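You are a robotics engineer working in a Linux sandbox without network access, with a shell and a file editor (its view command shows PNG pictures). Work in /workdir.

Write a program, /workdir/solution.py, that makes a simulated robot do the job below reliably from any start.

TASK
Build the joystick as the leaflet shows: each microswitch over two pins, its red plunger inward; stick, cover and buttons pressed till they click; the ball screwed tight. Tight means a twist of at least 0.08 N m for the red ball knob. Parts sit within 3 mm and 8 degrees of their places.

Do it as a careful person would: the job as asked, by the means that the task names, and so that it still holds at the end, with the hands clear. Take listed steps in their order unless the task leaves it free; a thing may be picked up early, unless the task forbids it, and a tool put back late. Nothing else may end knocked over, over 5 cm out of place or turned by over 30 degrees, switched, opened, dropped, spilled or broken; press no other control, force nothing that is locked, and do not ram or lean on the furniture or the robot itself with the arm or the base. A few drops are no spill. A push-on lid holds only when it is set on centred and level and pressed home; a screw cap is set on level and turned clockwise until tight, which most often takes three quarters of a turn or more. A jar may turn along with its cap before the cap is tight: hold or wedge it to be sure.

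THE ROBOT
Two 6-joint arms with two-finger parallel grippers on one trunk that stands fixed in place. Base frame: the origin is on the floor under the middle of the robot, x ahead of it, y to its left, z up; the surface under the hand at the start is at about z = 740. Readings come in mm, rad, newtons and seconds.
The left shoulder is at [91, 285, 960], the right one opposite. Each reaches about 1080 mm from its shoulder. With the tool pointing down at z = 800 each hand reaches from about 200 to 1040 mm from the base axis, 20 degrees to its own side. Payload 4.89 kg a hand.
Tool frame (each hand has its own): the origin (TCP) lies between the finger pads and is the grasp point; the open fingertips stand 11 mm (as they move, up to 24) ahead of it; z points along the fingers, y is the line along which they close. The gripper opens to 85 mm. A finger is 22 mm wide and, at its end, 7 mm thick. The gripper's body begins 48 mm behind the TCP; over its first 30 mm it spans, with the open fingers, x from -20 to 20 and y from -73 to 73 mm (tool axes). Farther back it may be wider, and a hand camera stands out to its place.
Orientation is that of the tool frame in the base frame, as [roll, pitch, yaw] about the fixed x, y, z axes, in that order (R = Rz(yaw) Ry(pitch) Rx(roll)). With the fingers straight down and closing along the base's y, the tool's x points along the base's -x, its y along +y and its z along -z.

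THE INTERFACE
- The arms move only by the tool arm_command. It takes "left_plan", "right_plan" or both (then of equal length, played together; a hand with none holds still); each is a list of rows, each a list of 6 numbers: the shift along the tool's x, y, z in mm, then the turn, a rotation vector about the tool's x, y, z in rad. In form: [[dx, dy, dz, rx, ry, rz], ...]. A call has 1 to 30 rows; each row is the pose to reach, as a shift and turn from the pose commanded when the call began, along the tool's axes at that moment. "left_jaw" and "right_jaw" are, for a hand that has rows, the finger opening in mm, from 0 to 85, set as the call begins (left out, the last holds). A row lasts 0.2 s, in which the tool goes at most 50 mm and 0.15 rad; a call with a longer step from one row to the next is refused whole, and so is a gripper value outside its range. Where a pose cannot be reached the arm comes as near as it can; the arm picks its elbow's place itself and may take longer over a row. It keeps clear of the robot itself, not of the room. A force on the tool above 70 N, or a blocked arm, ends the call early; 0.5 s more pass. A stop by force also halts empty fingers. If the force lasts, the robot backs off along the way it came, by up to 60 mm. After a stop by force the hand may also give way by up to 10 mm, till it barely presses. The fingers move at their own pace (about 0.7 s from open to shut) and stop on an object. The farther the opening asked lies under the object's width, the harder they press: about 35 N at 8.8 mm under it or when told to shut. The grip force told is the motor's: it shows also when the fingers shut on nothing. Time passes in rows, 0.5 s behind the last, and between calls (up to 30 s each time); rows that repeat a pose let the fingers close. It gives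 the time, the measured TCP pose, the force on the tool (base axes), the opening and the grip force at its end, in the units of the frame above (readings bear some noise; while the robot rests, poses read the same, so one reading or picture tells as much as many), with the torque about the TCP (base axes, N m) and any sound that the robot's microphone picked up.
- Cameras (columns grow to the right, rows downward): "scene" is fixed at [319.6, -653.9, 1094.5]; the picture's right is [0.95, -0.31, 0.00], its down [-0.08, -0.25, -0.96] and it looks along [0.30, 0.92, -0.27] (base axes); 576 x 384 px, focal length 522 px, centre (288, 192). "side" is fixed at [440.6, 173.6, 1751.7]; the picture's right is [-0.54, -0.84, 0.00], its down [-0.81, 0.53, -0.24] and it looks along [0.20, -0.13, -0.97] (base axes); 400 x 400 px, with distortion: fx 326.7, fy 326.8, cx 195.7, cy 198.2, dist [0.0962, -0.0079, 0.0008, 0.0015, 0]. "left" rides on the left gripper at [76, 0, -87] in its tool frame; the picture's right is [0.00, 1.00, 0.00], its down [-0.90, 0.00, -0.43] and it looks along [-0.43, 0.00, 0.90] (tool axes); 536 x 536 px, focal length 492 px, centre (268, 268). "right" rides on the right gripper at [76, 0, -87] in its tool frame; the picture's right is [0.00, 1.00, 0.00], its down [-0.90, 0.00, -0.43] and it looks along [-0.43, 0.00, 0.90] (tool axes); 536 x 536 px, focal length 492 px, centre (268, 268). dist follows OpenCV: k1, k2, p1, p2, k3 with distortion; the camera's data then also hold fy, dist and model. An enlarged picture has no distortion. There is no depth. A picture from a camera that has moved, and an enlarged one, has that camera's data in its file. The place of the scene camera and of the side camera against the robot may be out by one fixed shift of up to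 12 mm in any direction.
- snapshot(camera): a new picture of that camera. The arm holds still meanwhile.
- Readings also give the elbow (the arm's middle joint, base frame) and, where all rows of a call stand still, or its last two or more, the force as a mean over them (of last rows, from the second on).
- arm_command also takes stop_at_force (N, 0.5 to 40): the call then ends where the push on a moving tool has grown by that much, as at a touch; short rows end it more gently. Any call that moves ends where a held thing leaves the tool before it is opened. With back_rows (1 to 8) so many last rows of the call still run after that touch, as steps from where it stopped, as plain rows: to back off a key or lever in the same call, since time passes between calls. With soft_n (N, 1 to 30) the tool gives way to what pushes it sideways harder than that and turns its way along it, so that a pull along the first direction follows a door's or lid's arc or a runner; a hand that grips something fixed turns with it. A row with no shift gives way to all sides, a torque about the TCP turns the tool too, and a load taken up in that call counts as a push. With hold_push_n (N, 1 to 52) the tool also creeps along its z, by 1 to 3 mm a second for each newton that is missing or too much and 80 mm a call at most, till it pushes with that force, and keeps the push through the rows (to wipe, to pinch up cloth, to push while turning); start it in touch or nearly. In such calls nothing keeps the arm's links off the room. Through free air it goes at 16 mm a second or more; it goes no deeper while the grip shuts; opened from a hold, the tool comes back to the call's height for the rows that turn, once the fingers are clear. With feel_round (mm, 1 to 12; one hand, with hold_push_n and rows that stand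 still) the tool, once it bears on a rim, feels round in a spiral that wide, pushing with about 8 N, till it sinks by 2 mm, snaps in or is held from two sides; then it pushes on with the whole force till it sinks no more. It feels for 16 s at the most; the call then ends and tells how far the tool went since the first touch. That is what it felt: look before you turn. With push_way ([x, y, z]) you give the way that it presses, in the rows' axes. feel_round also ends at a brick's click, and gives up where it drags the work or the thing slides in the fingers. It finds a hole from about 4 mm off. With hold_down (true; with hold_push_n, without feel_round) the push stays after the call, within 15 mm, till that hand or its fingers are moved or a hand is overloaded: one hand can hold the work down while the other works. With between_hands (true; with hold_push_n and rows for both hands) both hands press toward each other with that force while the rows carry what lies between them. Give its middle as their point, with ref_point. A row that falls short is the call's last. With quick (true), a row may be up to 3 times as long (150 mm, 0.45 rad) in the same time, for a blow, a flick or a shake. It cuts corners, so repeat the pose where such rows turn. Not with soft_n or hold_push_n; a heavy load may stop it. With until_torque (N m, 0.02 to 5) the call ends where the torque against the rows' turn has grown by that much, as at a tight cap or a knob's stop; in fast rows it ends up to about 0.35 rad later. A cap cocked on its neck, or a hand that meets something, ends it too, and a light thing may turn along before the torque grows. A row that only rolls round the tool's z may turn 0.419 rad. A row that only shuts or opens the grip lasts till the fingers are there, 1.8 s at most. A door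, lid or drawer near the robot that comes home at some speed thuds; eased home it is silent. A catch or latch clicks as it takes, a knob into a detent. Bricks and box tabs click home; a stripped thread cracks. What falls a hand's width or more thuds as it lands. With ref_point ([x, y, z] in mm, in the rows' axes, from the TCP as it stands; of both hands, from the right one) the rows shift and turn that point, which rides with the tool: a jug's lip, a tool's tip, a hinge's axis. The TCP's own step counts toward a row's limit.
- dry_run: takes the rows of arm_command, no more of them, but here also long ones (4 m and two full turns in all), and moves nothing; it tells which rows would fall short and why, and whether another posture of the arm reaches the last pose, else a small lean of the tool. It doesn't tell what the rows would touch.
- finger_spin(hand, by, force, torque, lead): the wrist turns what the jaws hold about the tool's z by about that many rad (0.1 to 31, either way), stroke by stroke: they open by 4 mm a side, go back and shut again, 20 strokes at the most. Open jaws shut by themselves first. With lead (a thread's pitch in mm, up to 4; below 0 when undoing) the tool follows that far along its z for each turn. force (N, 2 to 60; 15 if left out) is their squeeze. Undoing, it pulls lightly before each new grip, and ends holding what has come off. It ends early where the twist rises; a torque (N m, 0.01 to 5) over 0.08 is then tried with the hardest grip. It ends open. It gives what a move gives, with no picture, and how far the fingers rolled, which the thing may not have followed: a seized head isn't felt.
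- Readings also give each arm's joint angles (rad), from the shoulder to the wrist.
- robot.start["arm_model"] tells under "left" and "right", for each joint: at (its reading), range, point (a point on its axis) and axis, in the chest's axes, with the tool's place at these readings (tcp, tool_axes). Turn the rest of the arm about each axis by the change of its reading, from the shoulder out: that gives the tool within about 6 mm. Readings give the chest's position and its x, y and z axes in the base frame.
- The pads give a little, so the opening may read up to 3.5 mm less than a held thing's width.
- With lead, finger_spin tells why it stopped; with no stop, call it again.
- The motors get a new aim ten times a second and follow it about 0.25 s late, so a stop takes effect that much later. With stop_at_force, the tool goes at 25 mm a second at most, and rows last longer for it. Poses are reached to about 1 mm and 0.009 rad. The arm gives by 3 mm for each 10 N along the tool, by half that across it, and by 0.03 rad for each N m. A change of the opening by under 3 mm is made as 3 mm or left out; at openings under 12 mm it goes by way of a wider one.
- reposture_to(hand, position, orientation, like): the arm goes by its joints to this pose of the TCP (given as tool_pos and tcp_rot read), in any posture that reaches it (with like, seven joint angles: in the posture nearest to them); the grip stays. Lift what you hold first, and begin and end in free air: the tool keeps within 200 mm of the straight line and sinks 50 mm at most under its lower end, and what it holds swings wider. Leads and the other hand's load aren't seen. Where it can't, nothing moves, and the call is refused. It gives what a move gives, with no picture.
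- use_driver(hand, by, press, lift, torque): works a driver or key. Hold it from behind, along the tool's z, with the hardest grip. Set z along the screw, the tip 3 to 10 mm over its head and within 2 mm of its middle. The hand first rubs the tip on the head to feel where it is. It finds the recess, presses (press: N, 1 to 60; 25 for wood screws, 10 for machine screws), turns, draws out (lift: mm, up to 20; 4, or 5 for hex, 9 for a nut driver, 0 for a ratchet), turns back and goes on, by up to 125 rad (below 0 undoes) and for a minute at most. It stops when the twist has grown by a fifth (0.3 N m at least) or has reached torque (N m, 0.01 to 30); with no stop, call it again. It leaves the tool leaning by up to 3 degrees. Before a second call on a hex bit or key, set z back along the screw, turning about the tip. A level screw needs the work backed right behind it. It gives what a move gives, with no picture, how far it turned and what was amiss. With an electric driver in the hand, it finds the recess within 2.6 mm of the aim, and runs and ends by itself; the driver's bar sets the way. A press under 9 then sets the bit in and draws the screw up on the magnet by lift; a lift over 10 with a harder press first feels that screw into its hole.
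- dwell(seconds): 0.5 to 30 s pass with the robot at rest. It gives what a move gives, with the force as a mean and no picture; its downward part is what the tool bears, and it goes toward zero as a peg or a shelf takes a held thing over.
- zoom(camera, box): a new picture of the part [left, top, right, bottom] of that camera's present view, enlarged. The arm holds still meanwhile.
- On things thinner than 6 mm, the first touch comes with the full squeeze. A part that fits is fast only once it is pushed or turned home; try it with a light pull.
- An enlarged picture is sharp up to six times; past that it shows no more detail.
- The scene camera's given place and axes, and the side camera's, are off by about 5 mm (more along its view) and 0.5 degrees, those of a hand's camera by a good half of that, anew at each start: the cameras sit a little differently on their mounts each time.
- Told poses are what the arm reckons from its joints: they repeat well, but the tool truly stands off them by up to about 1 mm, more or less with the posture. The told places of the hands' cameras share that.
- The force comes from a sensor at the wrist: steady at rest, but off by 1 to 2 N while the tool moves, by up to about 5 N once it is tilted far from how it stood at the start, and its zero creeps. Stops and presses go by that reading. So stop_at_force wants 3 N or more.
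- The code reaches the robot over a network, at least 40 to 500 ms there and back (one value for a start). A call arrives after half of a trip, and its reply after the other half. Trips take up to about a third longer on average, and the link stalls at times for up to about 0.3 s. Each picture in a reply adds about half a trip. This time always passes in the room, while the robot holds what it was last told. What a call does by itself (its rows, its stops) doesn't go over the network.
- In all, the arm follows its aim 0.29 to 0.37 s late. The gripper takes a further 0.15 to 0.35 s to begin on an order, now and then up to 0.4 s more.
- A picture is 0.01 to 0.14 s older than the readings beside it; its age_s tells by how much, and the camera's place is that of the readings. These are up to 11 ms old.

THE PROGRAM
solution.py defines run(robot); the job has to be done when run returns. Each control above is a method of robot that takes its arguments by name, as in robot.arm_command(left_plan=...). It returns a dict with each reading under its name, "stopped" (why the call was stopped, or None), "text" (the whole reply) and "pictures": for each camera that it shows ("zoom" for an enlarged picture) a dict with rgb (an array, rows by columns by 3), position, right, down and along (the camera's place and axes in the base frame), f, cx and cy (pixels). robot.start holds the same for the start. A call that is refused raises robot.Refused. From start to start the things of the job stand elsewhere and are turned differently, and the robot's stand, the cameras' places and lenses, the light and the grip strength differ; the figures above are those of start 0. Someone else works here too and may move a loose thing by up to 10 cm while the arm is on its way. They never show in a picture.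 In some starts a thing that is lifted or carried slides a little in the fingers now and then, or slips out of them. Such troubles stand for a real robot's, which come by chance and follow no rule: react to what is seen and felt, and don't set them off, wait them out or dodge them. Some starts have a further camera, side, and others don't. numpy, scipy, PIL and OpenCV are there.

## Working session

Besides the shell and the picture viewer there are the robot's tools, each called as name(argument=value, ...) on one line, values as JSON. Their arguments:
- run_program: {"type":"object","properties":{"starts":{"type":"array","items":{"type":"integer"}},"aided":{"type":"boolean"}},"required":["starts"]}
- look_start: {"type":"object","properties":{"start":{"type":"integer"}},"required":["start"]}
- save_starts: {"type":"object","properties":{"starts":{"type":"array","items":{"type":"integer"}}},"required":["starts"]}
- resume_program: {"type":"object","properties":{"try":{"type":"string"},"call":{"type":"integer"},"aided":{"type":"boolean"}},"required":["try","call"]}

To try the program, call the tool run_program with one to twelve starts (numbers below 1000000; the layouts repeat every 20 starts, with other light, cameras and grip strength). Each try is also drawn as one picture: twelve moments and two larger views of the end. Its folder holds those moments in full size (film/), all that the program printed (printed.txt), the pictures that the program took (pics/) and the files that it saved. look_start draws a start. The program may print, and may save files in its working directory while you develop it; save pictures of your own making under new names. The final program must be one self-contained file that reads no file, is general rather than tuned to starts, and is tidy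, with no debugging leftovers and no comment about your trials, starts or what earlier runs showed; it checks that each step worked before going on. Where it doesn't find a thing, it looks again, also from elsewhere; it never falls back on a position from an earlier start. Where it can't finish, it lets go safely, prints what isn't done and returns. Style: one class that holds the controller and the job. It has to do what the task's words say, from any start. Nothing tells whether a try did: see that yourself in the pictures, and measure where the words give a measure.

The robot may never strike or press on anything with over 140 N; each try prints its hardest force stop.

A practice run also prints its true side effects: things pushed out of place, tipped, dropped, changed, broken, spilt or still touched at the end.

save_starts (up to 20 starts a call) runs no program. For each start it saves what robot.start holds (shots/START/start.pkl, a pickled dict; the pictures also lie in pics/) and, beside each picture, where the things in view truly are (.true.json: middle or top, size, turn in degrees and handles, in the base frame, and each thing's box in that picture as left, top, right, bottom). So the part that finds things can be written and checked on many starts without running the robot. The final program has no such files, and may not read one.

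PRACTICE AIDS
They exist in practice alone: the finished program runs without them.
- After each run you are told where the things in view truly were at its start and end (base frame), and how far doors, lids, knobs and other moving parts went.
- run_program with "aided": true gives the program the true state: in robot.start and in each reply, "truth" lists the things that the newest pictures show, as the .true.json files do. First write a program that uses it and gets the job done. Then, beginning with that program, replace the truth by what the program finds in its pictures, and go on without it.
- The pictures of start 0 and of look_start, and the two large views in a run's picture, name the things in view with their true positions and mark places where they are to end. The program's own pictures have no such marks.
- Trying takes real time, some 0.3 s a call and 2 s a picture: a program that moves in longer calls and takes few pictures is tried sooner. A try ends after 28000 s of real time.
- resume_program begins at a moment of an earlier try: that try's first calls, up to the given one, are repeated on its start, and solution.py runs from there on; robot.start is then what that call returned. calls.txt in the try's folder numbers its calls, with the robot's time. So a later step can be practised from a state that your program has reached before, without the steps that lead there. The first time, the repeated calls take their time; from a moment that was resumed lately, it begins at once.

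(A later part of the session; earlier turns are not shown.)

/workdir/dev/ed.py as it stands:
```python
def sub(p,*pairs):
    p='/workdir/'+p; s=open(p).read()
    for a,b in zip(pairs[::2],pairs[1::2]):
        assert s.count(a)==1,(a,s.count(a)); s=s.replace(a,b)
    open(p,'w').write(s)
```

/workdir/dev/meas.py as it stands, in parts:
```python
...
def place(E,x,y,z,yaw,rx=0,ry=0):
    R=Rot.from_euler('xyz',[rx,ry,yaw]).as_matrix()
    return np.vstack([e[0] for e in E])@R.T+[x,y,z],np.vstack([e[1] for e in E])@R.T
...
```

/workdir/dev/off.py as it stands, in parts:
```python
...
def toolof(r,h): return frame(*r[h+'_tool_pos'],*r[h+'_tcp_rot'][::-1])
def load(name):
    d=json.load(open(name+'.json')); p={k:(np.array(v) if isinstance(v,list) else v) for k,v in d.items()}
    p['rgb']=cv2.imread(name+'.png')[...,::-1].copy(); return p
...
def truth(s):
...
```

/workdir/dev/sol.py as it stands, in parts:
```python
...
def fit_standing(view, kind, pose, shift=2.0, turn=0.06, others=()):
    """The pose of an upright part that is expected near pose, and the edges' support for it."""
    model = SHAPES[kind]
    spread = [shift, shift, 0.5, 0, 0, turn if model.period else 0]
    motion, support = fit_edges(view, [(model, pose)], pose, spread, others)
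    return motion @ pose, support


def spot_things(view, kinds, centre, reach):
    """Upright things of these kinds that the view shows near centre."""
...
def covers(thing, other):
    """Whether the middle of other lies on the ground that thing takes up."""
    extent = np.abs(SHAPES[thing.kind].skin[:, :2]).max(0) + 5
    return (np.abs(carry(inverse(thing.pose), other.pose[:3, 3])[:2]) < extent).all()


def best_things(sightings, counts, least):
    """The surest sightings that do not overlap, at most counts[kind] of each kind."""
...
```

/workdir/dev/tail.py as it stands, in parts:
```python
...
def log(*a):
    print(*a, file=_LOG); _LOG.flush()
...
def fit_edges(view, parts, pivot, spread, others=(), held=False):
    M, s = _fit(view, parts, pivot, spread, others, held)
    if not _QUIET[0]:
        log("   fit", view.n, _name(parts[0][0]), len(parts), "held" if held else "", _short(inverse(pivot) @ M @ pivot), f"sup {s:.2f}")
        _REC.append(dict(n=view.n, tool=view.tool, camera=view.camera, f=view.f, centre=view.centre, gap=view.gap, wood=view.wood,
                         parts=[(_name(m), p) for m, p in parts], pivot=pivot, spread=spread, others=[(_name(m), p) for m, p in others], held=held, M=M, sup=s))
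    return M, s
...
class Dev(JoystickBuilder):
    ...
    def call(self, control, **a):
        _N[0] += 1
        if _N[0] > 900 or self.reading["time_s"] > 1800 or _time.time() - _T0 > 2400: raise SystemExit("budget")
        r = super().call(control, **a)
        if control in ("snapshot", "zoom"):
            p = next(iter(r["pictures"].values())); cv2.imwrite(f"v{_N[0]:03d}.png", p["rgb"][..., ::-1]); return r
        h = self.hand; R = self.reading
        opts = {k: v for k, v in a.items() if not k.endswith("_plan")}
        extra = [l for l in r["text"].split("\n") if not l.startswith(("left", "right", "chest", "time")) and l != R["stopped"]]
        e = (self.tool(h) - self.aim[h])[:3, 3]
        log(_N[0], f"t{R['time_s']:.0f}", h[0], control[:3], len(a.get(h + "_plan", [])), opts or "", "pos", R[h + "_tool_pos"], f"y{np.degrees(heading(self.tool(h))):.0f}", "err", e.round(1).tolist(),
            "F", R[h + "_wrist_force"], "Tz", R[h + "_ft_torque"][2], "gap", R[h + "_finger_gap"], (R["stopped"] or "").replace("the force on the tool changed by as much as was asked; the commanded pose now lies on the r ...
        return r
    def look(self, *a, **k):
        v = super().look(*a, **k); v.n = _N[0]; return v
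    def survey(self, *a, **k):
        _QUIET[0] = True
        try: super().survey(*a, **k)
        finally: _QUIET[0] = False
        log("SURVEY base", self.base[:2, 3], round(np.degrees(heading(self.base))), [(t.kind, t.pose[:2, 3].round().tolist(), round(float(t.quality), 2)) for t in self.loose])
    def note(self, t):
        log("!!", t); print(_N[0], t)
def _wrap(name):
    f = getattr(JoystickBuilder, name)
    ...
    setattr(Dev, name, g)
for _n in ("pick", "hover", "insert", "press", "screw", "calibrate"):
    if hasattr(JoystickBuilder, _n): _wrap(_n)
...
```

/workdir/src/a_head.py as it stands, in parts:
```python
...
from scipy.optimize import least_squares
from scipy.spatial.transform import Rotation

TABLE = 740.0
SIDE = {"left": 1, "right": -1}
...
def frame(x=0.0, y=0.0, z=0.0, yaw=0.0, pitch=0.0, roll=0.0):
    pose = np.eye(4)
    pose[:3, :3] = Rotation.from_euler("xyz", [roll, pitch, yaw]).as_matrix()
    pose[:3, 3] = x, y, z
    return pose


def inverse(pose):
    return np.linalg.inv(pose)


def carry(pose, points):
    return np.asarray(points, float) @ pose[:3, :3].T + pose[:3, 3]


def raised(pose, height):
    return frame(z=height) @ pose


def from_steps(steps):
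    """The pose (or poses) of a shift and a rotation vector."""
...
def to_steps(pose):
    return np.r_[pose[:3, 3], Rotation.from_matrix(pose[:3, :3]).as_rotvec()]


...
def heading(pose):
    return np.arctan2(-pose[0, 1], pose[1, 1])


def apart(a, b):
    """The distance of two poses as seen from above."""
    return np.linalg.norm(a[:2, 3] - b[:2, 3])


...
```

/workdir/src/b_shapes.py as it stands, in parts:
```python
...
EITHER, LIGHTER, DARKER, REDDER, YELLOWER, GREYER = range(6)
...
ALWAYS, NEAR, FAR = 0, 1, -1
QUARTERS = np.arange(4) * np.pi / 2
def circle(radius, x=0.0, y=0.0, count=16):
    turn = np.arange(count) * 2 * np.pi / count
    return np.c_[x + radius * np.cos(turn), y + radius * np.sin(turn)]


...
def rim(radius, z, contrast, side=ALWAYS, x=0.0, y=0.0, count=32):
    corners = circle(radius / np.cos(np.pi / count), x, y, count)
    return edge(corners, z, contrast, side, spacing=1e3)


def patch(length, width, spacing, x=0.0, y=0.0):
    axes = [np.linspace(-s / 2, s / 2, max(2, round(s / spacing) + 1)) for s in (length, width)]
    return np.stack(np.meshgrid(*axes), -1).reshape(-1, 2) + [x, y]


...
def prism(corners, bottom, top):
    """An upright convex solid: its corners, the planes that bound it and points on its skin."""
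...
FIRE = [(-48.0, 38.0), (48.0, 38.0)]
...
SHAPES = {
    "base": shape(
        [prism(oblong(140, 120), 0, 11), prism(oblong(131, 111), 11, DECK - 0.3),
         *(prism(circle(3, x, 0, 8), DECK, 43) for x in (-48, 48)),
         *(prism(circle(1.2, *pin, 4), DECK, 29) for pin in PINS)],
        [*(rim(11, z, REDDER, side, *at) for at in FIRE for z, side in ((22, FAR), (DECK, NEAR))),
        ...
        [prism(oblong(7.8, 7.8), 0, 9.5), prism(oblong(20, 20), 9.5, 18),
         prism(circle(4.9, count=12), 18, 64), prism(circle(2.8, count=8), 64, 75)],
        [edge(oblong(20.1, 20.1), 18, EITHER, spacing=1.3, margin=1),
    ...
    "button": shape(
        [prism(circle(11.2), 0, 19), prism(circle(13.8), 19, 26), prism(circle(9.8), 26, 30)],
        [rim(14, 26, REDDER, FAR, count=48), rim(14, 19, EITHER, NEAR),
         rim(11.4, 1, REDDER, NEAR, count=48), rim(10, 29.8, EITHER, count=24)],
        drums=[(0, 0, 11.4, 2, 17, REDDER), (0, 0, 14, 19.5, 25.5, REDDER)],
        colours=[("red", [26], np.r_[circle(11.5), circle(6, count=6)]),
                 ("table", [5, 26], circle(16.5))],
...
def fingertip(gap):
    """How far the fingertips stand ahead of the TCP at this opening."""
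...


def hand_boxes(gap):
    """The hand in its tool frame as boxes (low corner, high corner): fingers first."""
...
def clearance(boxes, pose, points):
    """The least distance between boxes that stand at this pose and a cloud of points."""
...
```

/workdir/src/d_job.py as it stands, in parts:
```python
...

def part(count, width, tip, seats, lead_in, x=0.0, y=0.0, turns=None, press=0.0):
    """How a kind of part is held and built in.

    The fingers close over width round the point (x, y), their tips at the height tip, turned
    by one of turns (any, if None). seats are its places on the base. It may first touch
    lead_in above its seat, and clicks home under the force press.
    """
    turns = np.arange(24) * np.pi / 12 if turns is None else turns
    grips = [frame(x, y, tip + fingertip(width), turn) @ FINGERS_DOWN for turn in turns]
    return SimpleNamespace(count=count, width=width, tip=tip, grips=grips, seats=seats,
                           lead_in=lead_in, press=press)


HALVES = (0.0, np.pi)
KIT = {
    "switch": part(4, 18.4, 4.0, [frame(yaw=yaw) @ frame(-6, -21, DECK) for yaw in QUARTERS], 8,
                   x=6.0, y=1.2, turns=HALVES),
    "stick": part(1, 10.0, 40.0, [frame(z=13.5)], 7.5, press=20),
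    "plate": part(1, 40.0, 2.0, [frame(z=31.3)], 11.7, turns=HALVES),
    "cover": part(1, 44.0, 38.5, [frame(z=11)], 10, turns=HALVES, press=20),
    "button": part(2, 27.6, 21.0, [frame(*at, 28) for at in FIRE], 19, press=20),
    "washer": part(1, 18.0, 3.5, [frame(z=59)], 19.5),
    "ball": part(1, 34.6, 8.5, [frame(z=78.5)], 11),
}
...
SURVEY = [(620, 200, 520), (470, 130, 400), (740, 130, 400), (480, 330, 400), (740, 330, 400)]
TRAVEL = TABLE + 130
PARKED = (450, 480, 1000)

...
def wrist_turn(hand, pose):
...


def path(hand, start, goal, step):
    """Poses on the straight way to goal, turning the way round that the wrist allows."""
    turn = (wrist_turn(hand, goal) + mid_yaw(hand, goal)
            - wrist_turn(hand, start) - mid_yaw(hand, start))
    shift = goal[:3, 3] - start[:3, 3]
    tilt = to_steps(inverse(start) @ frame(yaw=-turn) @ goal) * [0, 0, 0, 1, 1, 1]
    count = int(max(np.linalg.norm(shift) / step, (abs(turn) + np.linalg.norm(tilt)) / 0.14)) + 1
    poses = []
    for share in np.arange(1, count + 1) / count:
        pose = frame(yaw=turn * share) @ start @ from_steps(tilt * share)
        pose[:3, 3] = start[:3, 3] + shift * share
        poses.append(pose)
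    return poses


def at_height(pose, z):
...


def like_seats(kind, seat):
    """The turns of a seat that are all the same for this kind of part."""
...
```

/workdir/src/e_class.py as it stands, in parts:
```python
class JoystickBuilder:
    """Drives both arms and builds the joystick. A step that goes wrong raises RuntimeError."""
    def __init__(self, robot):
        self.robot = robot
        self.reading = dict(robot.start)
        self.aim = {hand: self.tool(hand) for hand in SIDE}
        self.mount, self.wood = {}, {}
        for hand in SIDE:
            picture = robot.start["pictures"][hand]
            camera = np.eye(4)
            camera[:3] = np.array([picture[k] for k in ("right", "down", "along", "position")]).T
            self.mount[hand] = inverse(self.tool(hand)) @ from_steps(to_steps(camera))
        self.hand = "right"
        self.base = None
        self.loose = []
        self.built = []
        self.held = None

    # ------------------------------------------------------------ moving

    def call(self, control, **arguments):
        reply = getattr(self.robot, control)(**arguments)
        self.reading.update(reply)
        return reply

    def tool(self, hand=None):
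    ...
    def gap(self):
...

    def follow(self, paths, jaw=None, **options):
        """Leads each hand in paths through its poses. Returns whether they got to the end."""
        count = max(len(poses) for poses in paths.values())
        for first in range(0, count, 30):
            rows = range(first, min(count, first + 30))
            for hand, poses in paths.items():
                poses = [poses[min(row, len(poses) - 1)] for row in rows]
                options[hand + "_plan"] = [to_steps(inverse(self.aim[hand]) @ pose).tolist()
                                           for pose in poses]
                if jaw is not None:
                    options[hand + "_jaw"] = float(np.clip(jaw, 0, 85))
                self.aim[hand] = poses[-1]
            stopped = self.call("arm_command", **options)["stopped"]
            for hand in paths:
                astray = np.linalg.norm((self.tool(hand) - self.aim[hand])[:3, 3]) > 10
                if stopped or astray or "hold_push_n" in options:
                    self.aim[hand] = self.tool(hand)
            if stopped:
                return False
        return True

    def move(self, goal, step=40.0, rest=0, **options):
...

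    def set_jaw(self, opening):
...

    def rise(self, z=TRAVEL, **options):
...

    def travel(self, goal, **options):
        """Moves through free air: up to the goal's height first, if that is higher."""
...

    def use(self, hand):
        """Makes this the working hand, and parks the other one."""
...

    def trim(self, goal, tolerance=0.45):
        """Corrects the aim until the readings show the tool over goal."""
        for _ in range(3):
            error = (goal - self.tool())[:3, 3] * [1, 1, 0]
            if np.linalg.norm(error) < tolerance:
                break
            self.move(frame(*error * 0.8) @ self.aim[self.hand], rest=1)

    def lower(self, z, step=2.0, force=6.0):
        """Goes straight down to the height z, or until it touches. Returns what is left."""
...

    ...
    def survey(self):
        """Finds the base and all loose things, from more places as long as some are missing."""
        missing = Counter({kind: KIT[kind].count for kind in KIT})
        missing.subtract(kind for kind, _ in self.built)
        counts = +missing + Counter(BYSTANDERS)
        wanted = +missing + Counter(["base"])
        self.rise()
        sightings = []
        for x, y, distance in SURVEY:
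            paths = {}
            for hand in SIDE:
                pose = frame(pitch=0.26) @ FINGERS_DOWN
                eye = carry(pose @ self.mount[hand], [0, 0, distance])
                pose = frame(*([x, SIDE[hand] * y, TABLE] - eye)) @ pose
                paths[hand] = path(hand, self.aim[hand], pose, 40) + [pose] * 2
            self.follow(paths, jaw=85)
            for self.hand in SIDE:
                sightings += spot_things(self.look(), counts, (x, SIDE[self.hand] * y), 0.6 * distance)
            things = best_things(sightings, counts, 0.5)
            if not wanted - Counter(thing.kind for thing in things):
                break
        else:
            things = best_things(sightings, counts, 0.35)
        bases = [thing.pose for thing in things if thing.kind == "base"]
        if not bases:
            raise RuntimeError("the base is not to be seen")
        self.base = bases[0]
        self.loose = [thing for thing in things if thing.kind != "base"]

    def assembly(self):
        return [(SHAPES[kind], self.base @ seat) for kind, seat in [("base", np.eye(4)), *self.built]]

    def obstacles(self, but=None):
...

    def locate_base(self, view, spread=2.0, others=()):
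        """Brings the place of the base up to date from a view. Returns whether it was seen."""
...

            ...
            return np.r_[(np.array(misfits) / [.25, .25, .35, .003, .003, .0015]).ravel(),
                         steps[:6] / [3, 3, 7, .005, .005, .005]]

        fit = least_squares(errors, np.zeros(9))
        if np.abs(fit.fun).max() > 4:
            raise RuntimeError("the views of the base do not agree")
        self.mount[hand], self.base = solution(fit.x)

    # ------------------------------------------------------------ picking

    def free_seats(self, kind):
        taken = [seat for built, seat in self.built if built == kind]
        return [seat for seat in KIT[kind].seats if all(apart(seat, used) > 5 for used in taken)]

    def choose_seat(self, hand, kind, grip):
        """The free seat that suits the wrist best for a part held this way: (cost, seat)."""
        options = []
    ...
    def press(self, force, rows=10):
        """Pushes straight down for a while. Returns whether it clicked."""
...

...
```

View /tmp/m.png

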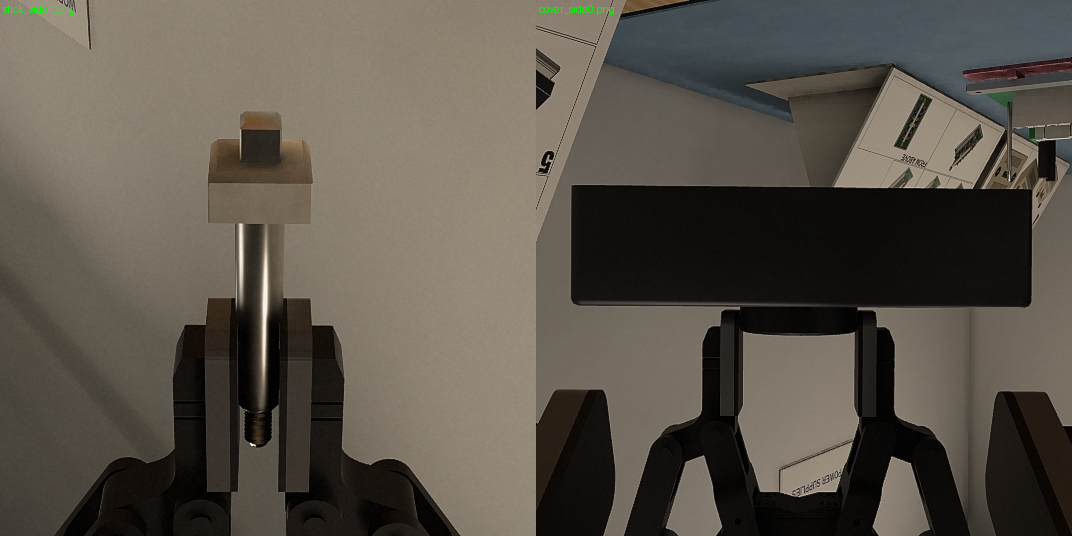

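```bash
cd /workdir; python3 - <<'E'
import sys; sys.path.insert(0,'dev')
from ed import sub
sub('src/b_shapes.py','''        [prism(circle(11.2), 0, 19), prism(circle(13.8), 19, 26), prism(circle(9.8), 26, 30)],
        [rim(14, 26, REDDER, FAR, count=48), rim(14, 19, EITHER, NEAR),
         rim(11.4, 1, REDDER, NEAR, count=48), rim(10, 29.8, EITHER, count=24)],
        drums=[(0, 0, 11.4, 2, 17, REDDER), (0, 0, 14, 19.5, 25.5, REDDER)],
''','''        [prism(circle(11.4), 0, 18), prism(circle(13.8), 18, 25), prism(circle(9.8), 25, 29)],
        [rim(14, 25, EITHER, FAR, count=48), rim(14, 18, EITHER, NEAR), rim(14, 25, EITHER, NEAR),
         rim(11.6, 1.7, EITHER, NEAR, count=48), rim(10, 29, EITHER, NEAR, count=24)],
        drums=[(0, 0, 11.6, 3, 17, EITHER), (0, 0, 14, 18.5, 24.5, EITHER)],
''','''prism(circle(4.9, count=12), 18, 64)''','''prism(circle(4.9, count=12), 18, 65)''','prism(circle(2.8, count=8), 64, 75)','prism(circle(2.8, count=8), 65, 75.5)')
sub('src/d_job.py','[frame(z=11)], 10, turns=HALVES','[frame(z=11.5)], 10, turns=QUARTERS','frame(*at, 28) for at in FIRE], 19','frame(*at, 29.5) for at in FIRE], 18','27.6, 21.0','27.6, 20.0','[frame(z=59)], 19.5','[frame(z=59.5)], 20','[frame(z=78.5)], 11','[frame(z=79)], 10.5',
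'TRAVEL = TABLE + 130','TRAVEL = TABLE + 130\nTIGHT = 0.2')
s=open('src/e_class.py').read()
a=s.index('    # ------------------------------------------------------------ picking')
s=s[:a]+'''    # ------------------------------------------------------------ picking up, putting down

    def free_seats(self, kind):
        taken = [seat for built, seat in self.built if built == kind]
        return [seat for seat in KIT[kind].seats if all(apart(seat, used) > 5 for used in taken)]

    def choose_seat(self, hand, kind, grip):
        """The free seat that suits the wrist best for a part held this way: (cost, seat)."""
        options = []
        for free in self.free_seats(kind):
            for seat in like_seats(kind, free):
                options.append((wrist_cost(hand, self.base @ seat @ grip), seat))
        return min(options, key=lambda option: option[0])

    def plan_pick(self, thing):
        """The hand and grip for a loose part that leave most room and need least turning."""
        spec, points = KIT[thing.kind], self.obstacles(but=thing)
        points = points[np.linalg.norm(points[:, :2] - thing.pose[:2, 3], axis=1) < 130]
        plans = []
        for grip in spec.grips:
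            tool = thing.pose @ grip
            room = clearance(hand_boxes(spec.width + 12), tool, points)
            for hand in SIDE:
                cost = (2 * max(0, 12 - room) + 200 * (room < 2.5) + wrist_cost(hand, tool)
                        + 0.3 * heading(tool) ** 2 + self.choose_seat(hand, thing.kind, grip)[0]
                        + max(0, stretch(hand, tool) - 780) / 10 + 2 * (hand != self.hand)
                        + max(0, -SIDE[hand] * tool[1, 3]) / 20)
                plans.append(SimpleNamespace(thing=thing, hand=hand, grip=grip, room=room, cost=cost))
        return min(plans, key=lambda plan: plan.cost)

    def pick(self, plan):
        """Finds the part again from above and from close by, and takes it."""
        thing, grip, kind = plan.thing, plan.grip, plan.thing.kind
        spec, model = KIT[kind], SHAPES[kind]
        self.use(plan.hand)
        self.travel(at_height(thing.pose @ grip, TRAVEL), jaw=max(50, spec.width + 12))
        seen = best_things(spot_things(self.look(), [kind], thing.pose[:2, 3], 12), {kind: 1}, 0.4)
        if not seen:
            raise RuntimeError(f"the {kind} is not where it was")
        thing.pose = min(like_seats(kind, at_height(seen[0].pose, TABLE)),
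                         key=lambda same: abs(heading(inverse(thing.pose) @ same)))

        above = raised(thing.pose @ grip, model.height - spec.tip + 8)
        self.move(at_height(above, TRAVEL), jaw=spec.width + 12)
        self.move(above, 25, rest=2)
        view = self.look(carry(thing.pose, [0, 0, model.height / 2]), 2.2 * model.radius + 30)
        pose, support = fit_standing(view, kind, thing.pose, 0.8, 0.02)
        if support < 0.6:
            raise RuntimeError(f"the {kind} is not where it was")
        thing.pose = at_height(pose, TABLE)
        goal = thing.pose @ grip
        self.line_up(goal, 0.7)
        if self.lower(goal[2, 3], 3.0) > 2:
            raise RuntimeError(f"the fingers met something at the {kind}")
        self.set_jaw(spec.width - 10)
        if abs(self.gap() - spec.width) > 1.5:
            self.set_jaw(spec.width + 12)
            raise RuntimeError(f"the fingers missed the {kind}")
        self.loose = [other for other in self.loose if other is not thing]
        in_hand = inverse(self.tool()) @ thing.pose
        in_hand[1, 3] = inverse(grip)[1, 3]
        self.held = SimpleNamespace(kind=kind, pose=in_hand)

    def check_hold(self):
        kind = self.held.kind
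        if self.gap() < KIT[kind].width - 2.5:
            self.held = None
            raise RuntimeError(f"the {kind} slipped out")

    def carry_to(self, goal):
        """Carries the held part over goal, no higher than hand and load need to clear all."""
        model, spec = SHAPES[self.held.kind], KIT[self.held.kind]
        points = self.obstacles()
        way = np.linspace(self.tool()[:2, 3], goal[:2, 3], 40)
        distance = np.linalg.norm(points[:, None, :2] - way, axis=2).min(1)
        allowed = np.select([distance < max(model.radius, 35) + 15, distance < 90, distance < 125],
                            [0, spec.tip + 40, spec.tip + 85], 500)
        height = max(TABLE, (points[:, 2] - allowed).max()) + 10 + self.held.pose[2, 3]
        self.rise(height, step=20)
        self.check_hold()
        arrived = self.move(at_height(goal, self.aim[self.hand][2, 3]), rest=2)
        self.check_hold()
        if not arrived:
            raise RuntimeError("the arm was stopped on its way")

    def measure_hold(self, view):
        """Brings the held part's place in the hand up to date. Returns whether it was seen."""
        model, pose = SHAPES[self.held.kind], view.tool @ self.held.pose
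        pads = view.tool @ frame(z=fingertip(view.gap) - 4)
        twist = 0.03 if model.period else 0
        fits = []
        for spread in ([1, 0.4, 1, 0.006, 0.02, twist], [3, 0.4, 3, 0.006, 0.12, 2 * twist]):
            fits.append(fit_edges(view, [(model, pose)], pads, spread, held=True))
            if fits[-1][1] > 0.8:
                break
        motion, support = max(fits, key=lambda fit: fit[1])
        if support > 0.55:
            self.held.pose = inverse(view.tool) @ motion @ pose
        return support > 0.55

    def let_go(self):
        """Opens the fingers a little and draws them off the part."""
        kind, self.held = self.held.kind, None
        self.set_jaw(KIT[kind].width + (3 if kind == "switch" else 8))
        self.move(raised(self.aim[self.hand], SHAPES[kind].height - KIT[kind].tip + 10), 6)

    def free_place(self, radius):
        """A place among the kit, near the hand, with room all round a part of this radius."""
        places = patch(700, 900, 15, 600, 0)
        inside = [cv2.pointPolygonTest(self.ground, place.tolist(), False) > 0 for place in places]
        places = places[inside]
        room = KDTree(self.obstacles()[:, :2]).query(places)[0] - radius
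        room[[covers(SimpleNamespace(kind="base", pose=self.base), SimpleNamespace(pose=frame(*p)))
              for p in places]] = -100
        way = np.linalg.norm(places - self.tool()[:2, 3], axis=1)
        return places[np.argmax(np.minimum(room, 80) - 0.1 * way)]

    def put_down(self):
        """Stands the held part on a free place of the table."""
        kind = self.held.kind
        pose = frame(*self.free_place(SHAPES[kind].radius), TABLE,
                     heading(self.tool() @ self.held.pose))
        self.carry_to(pose @ inverse(self.held.pose))
        self.measure_hold(self.look())
        goal = pose @ inverse(self.held.pose)
        self.line_up(goal, 2.0)
        self.lower(goal[2, 3] + 4, 4.0)
        self.lower(goal[2, 3] - 2, 1.0, 3.0)
        self.let_go()
        self.loose.append(SimpleNamespace(kind=kind, pose=pose, quality=1.0))

    def fetch(self, kind):
        """Takes a loose part of this kind, after moving aside a part that is in its way."""
        for _ in range(3):
            plans = [self.plan_pick(thing) for thing in self.loose if thing.kind == kind]
            if not plans:
                raise RuntimeError(f"no {kind} is to be seen")
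            plan = min(plans, key=lambda plan: plan.cost)
            if plan.room >= 2.5:
                return self.pick(plan)
            hand = hand_boxes(KIT[kind].width + 12), plan.thing.pose @ plan.grip
            blocker = min((thing for thing in self.loose if thing is not plan.thing),
                          key=lambda t: clearance(*hand, carry(t.pose, SHAPES[t.kind].skin)))
            if blocker.kind not in KIT or self.plan_pick(blocker).room < 2.5:
                break
            self.pick(self.plan_pick(blocker))
            self.put_down()
        raise RuntimeError(f"there is no room to grip the {kind}")

    # ------------------------------------------------------------ building in

    def hover(self, seat):
        """Carries the held part over its seat, and measures both it and the base there."""
        kind, model = self.held.kind, SHAPES[self.held.kind]
        goal = self.base @ seat @ inverse(self.held.pose)
        if kind == "cover":
            goal = goal @ frame(-65)
        self.carry_to(goal)
        close = view = self.look()
        if kind not in ("cover", "plate"):
            middle = carry(view.tool @ self.held.pose, [0, 0, model.height / 2])
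            close = self.look(middle, 2 * model.radius + 0.5 * model.height + 20)
        if not self.measure_hold(close):
            raise RuntimeError(f"the {kind} does not sit well in the fingers")
        if not self.locate_base(view, others=[(model, view.tool @ self.held.pose)]):
            raise RuntimeError("the base is not where it was")

    def insert(self, seat):
        """Lowers the held part onto its seat. Returns how far above the seat it stopped."""
        goal = self.base @ seat @ inverse(self.held.pose)
        self.line_up(goal, 1.0)
        self.lower(goal[2, 3] + KIT[self.held.kind].lead_in + 2, 4.0)
        self.line_up(goal, 0.45)
        self.check_hold()
        return self.lower(goal[2, 3] - 1, 1.5) - 1

    def press_home(self):
        """Pushes the held part down, harder each time, until it clicks."""
        for force in (20, 27, 34):
            if not self.clicked:
                self.follow({self.hand: [self.aim[self.hand]] * 10}, hold_push_n=force)
                self.aim[self.hand] = raised(self.tool(), -0.45 * self.force()[2])
        self.move(at_height(self.aim[self.hand], self.tool()[2, 3]), 3)
        return self.clicked

    def screw_tight(self):
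        """Spins the ball down its thread, then tightens it and measures the twist."""
        hand = self.hand
        for _ in range(6):
            self.call("finger_spin", hand=hand, by=25.0, force=25, torque=0.06, lead=1.0)
            self.aim[hand] = self.tool()
            if not self.reading["stopped"]:
                continue
            self.set_jaw(0)
            start, rest = self.aim[hand], self.reading[hand + "_ft_torque"][2]
            self.follow({hand: [start @ frame(yaw=0.02 * row) for row in range(1, 31)]},
                        until_torque=TIGHT)
            twist = self.reading[hand + "_ft_torque"][2] - rest
            if twist > 0.6 * TIGHT:
                return
        raise RuntimeError("the ball does not come tight")

    def check_seated(self, kind, seat):
        """Looks whether a part that was let go sits in its place."""
        model = SHAPES[kind]
        self.rise(TRAVEL + 25 * (kind == "ball"), rest=2, jaw=60)
        view = self.look()
        self.built.append((kind, seat))
        seen = self.locate_base(view)
        self.built.pop()
        pose = self.base @ seat
        spread = [0.7, 0.7, 1.0, 0.01, 0.01, 0.02 if model.period else 0]
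        motion, support = fit_edges(view, [(model, pose)], pose, spread, self.assembly())
        if not seen or support < 0.5 or np.linalg.norm((motion @ pose - pose)[:3, 3]) > 2.5:
            raise RuntimeError(f"the {kind} does not sit in its place")
        self.built.append((kind, seat))

    def build_in(self, kind):
        spec = KIT[kind]
        self.fetch(kind)
        _, seat = self.choose_seat(self.hand, kind, inverse(self.held.pose))
        self.clicked = False
        for _ in range(4):
            self.hover(seat)
            short = self.insert(seat)
            if spec.clicks:
                home = -3 < short < spec.lead_in and self.press_home()
            else:
                home = short < (spec.lead_in - 3 if kind == "ball" else 1.5)
            if home:
                break
        else:
            raise RuntimeError(f"the {kind} does not go in")
        if kind == "ball":
            self.screw_tight()
        self.let_go()
        self.check_seated(kind, seat)

    # ------------------------------------------------------------ the job

    def attempt(self, step, *arguments, tries=4):
        """Does a step; after a mishap it frees the hand, surveys anew and tries again."""
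        for number in range(tries):
            try:
                if self.held:
                    self.put_down()
                if number or self.base is None:
                    self.survey()
                return step(*arguments)
            except (RuntimeError, self.robot.Refused) as mishap:
                print(mishap)
        raise RuntimeError("too many mishaps")

    def build(self):
        try:
            for hand in SIDE:
                self.attempt(self.calibrate, hand)
            for kind, spec in KIT.items():
                for _ in spec.seats:
                    self.attempt(self.build_in, kind)
        except RuntimeError:
            print("Not done:", ", ".join(kind for kind in KIT if self.free_seats(kind)))
        self.rise(TRAVEL + 80)


def run(robot):
    JoystickBuilder(robot).build()
'''
open('src/e_class.py','w').write(s)
sub('src/e_class.py','''        self.held = None

    # ------------------------------------------------------------ moving''','''        self.held = None
        self.ground = None
        self.clicked = False

    # ------------------------------------------------------------ moving''',
'''        self.reading.update(reply)
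''','''        self.reading.update(reply)
        self.clicked |= any(f"heard: {sound}" in reply["text"] for sound in ("snap", "click"))
''','''    def follow(self''','''    def force(self, hand=None):
        return np.array(self.reading[(hand or self.hand) + "_wrist_force"])

    def follow(self''','''                astray = np.linalg.norm((self.tool(hand) - self.aim[hand])[:3, 3]) > 10
                if stopped or astray or "hold_push_n" in options:
''','''                error = np.linalg.norm((self.tool(hand) - self.aim[hand])[:3, 3])
                if stopped or error > 2.5 + 0.6 * np.linalg.norm(self.force(hand)):
''','''    def trim(self, goal, tolerance=0.45):
        """Corrects the aim until the readings show the tool over goal."""
''','''    def line_up(self, goal, tolerance):
        """Moves level until the readings show the tool right over goal."""
        aim = self.aim[self.hand]
        offset = to_steps(inverse(aim) @ at_height(goal, aim[2, 3]))
        if np.linalg.norm(offset[:3]) > 1.5 or np.linalg.norm(offset[3:]) > 0.004:
            self.move(at_height(goal, aim[2, 3]), 20, rest=1)
''','''        self.loose = [thing for thing in things if thing.kind != "base"]
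''','''        self.loose = [thing for thing in things if thing.kind != "base"]
        if self.ground is None:
            self.ground = cv2.convexHull(np.float32([thing.pose[:2, 3] for thing in things]))
''')
sub('src/a_head.py','from scipy.spatial.transform','from scipy.spatial import KDTree\nfrom scipy.spatial.transform')
s=open('src/d_job.py').read()
s=s.replace('press=20','clicks=True').replace('press=0.0','clicks=False').replace('press=press','clicks=clicks').replace(', and clicks home under the force press.','.')
s=s.replace('''def path(hand''','''def wrist_cost(hand, pose):
    turn = abs(wrist_turn(hand, pose))
    return turn ** 2 + 100 * (turn > 2.9)


def stretch(hand, pose):
    return np.hypot(pose[0, 3] - 60, pose[1, 3] - 420 * SIDE[hand])


def path(hand''')
open('src/d_job.py','w').write(s)
sub('dev/tail.py','''    def note(self, t):
        log("!!", t); print(_N[0], t)
''','','''for _n in ("pick", "hover", "insert", "press", "screw", "calibrate"):''','''_print = print
def print(*a, **k):
    if k: return _print(*a, **k)
    log("!!", *a); _print(_N[0], *a)
for _n in ("fetch", "insert", "put_down", "screw_tight", "calibrate", "check_seated"):''',
'''cv2.imwrite(f"v{_N[0]:03d}.png", p["rgb"][..., ::-1]); return r''','''cv2.imwrite(f"v{_N[0]:03d}.png", p["rgb"][..., ::-1])
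            for t in r.get("truth") or []:
                if (t.get("tilt") or 0) > 3 and "leaflet" not in t["name"]: log("   TILT", t["name"], t["centre"], t["yaw"], t["tilt"], t["size"])
            return r''')
E
dev/build.sh tail.py; cat > dev/mock.py <<'E'
"""A kinematic stand-in that only exercises the control flow."""
import off, sol, sys
from off import *
class Robot:
    class Refused(Exception): pass
    def __init__(s,n):
        s.start=pickle.load(open(f'../shots/{n}/start.pkl','rb')); s.r={k:v for k,v in s.start.items() if k!='pictures'}
        s.T={h:toolof(s.r,h) for h in SIDE}; s.n=0; s.pic=s.start['pictures']['right']; s.b=None
    def out(s,**k):
        s.n+=1; assert s.n<2000
        for h in SIDE:
            s.r[h+'_tool_pos']=s.T[h][:3,3].tolist(); s.r[h+'_tcp_rot']=Rotation.from_matrix(s.T[h][:3,:3]).as_euler('xyz').tolist()
        return {**s.r,'stopped':None,'text':'',**k}
    def arm_command(s,**a):
        for h in SIDE:
            if h+'_plan' in a:
                R=np.array(a[h+'_plan']); assert len(R)<=30; P=[np.eye(4)]+list(from_steps(R))
                for p,q in zip(P,P[1:]):
                    d=to_steps(inverse(p)@q); assert np.linalg.norm(d[:3])<=50 and np.linalg.norm(d[3:])<=.15,d
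                s.T[h]=s.T[h]@P[-1]; s.far=max(getattr(s,'far',0),stretch(h,s.T[h]))
                if h+'_jaw' in a:
                    j=a[h+'_jaw']; f=sys._getframe(1)
                    while f and f.f_code.co_name not in('pick','run'): f=f.f_back
                    s.r[h+'_finger_gap']=j+10 if f and f.f_code.co_name=='pick' and 'goal' in f.f_locals else j
                s.r[h+'_ft_torque']=[0,0,.25*('until_torque' in a)]
        return s.out(text='heard: snap' if 'hold_push_n' in a else '')
    def snapshot(s,camera): return s.out(pictures={camera:s.pic})
    def zoom(s,camera,box): return s.out(pictures={'zoom':s.pic})
    def finger_spin(s,**a): return s.out(stopped='twist')
for n in map(int,sys.argv[1:]) if sys.argv[1:] else range(20):
    r=Robot(n); b=JoystickBuilder(r); T=truth(n)
    def spot(view,kinds,centre,reach,*a):
        src=T if b.base is None else [(t.kind,t.pose) for t in b.loose]+[('base',b.base)]
        return [SimpleNamespace(kind=k,pose=P.copy(),quality=.9) for k,P in src if k in kinds and np.abs(P[:2,3]-centre).max()<reach]
    sol.spot_things=spot; sol.fit_edges=lambda *a,**k:(np.eye(4),.9)
    t0=time.time(); b.build(); print(n,len(b.built),r.n,'far',round(r.far),round(time.time()-t0,1))
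E
cd dev; python3 mock.py
```

```text
0 11 219 far 832 1.8
1 11 232 far 728 2.0
2 11 217 far 772 1.9
3 11 217 far 759 1.9
4 11 219 far 665 1.9
5 11 218 far 826 1.9
6 11 219 far 858 1.8
7 11 219 far 785 2.1
8 11 218 far 786 2.4
9 11 217 far 778 1.9
10 11 219 far 747 2.0
11 11 218 far 852 2.0
12 11 217 far 799 1.9
13 11 217 far 759 1.9
14 11 217 far 786 2.0
15 11 219 far 814 2.2
16 11 219 far 847 2.0
17 11 234 far 808 2.0
18 11 218 far 755 1.8
19 11 219 far 831 1.8
```

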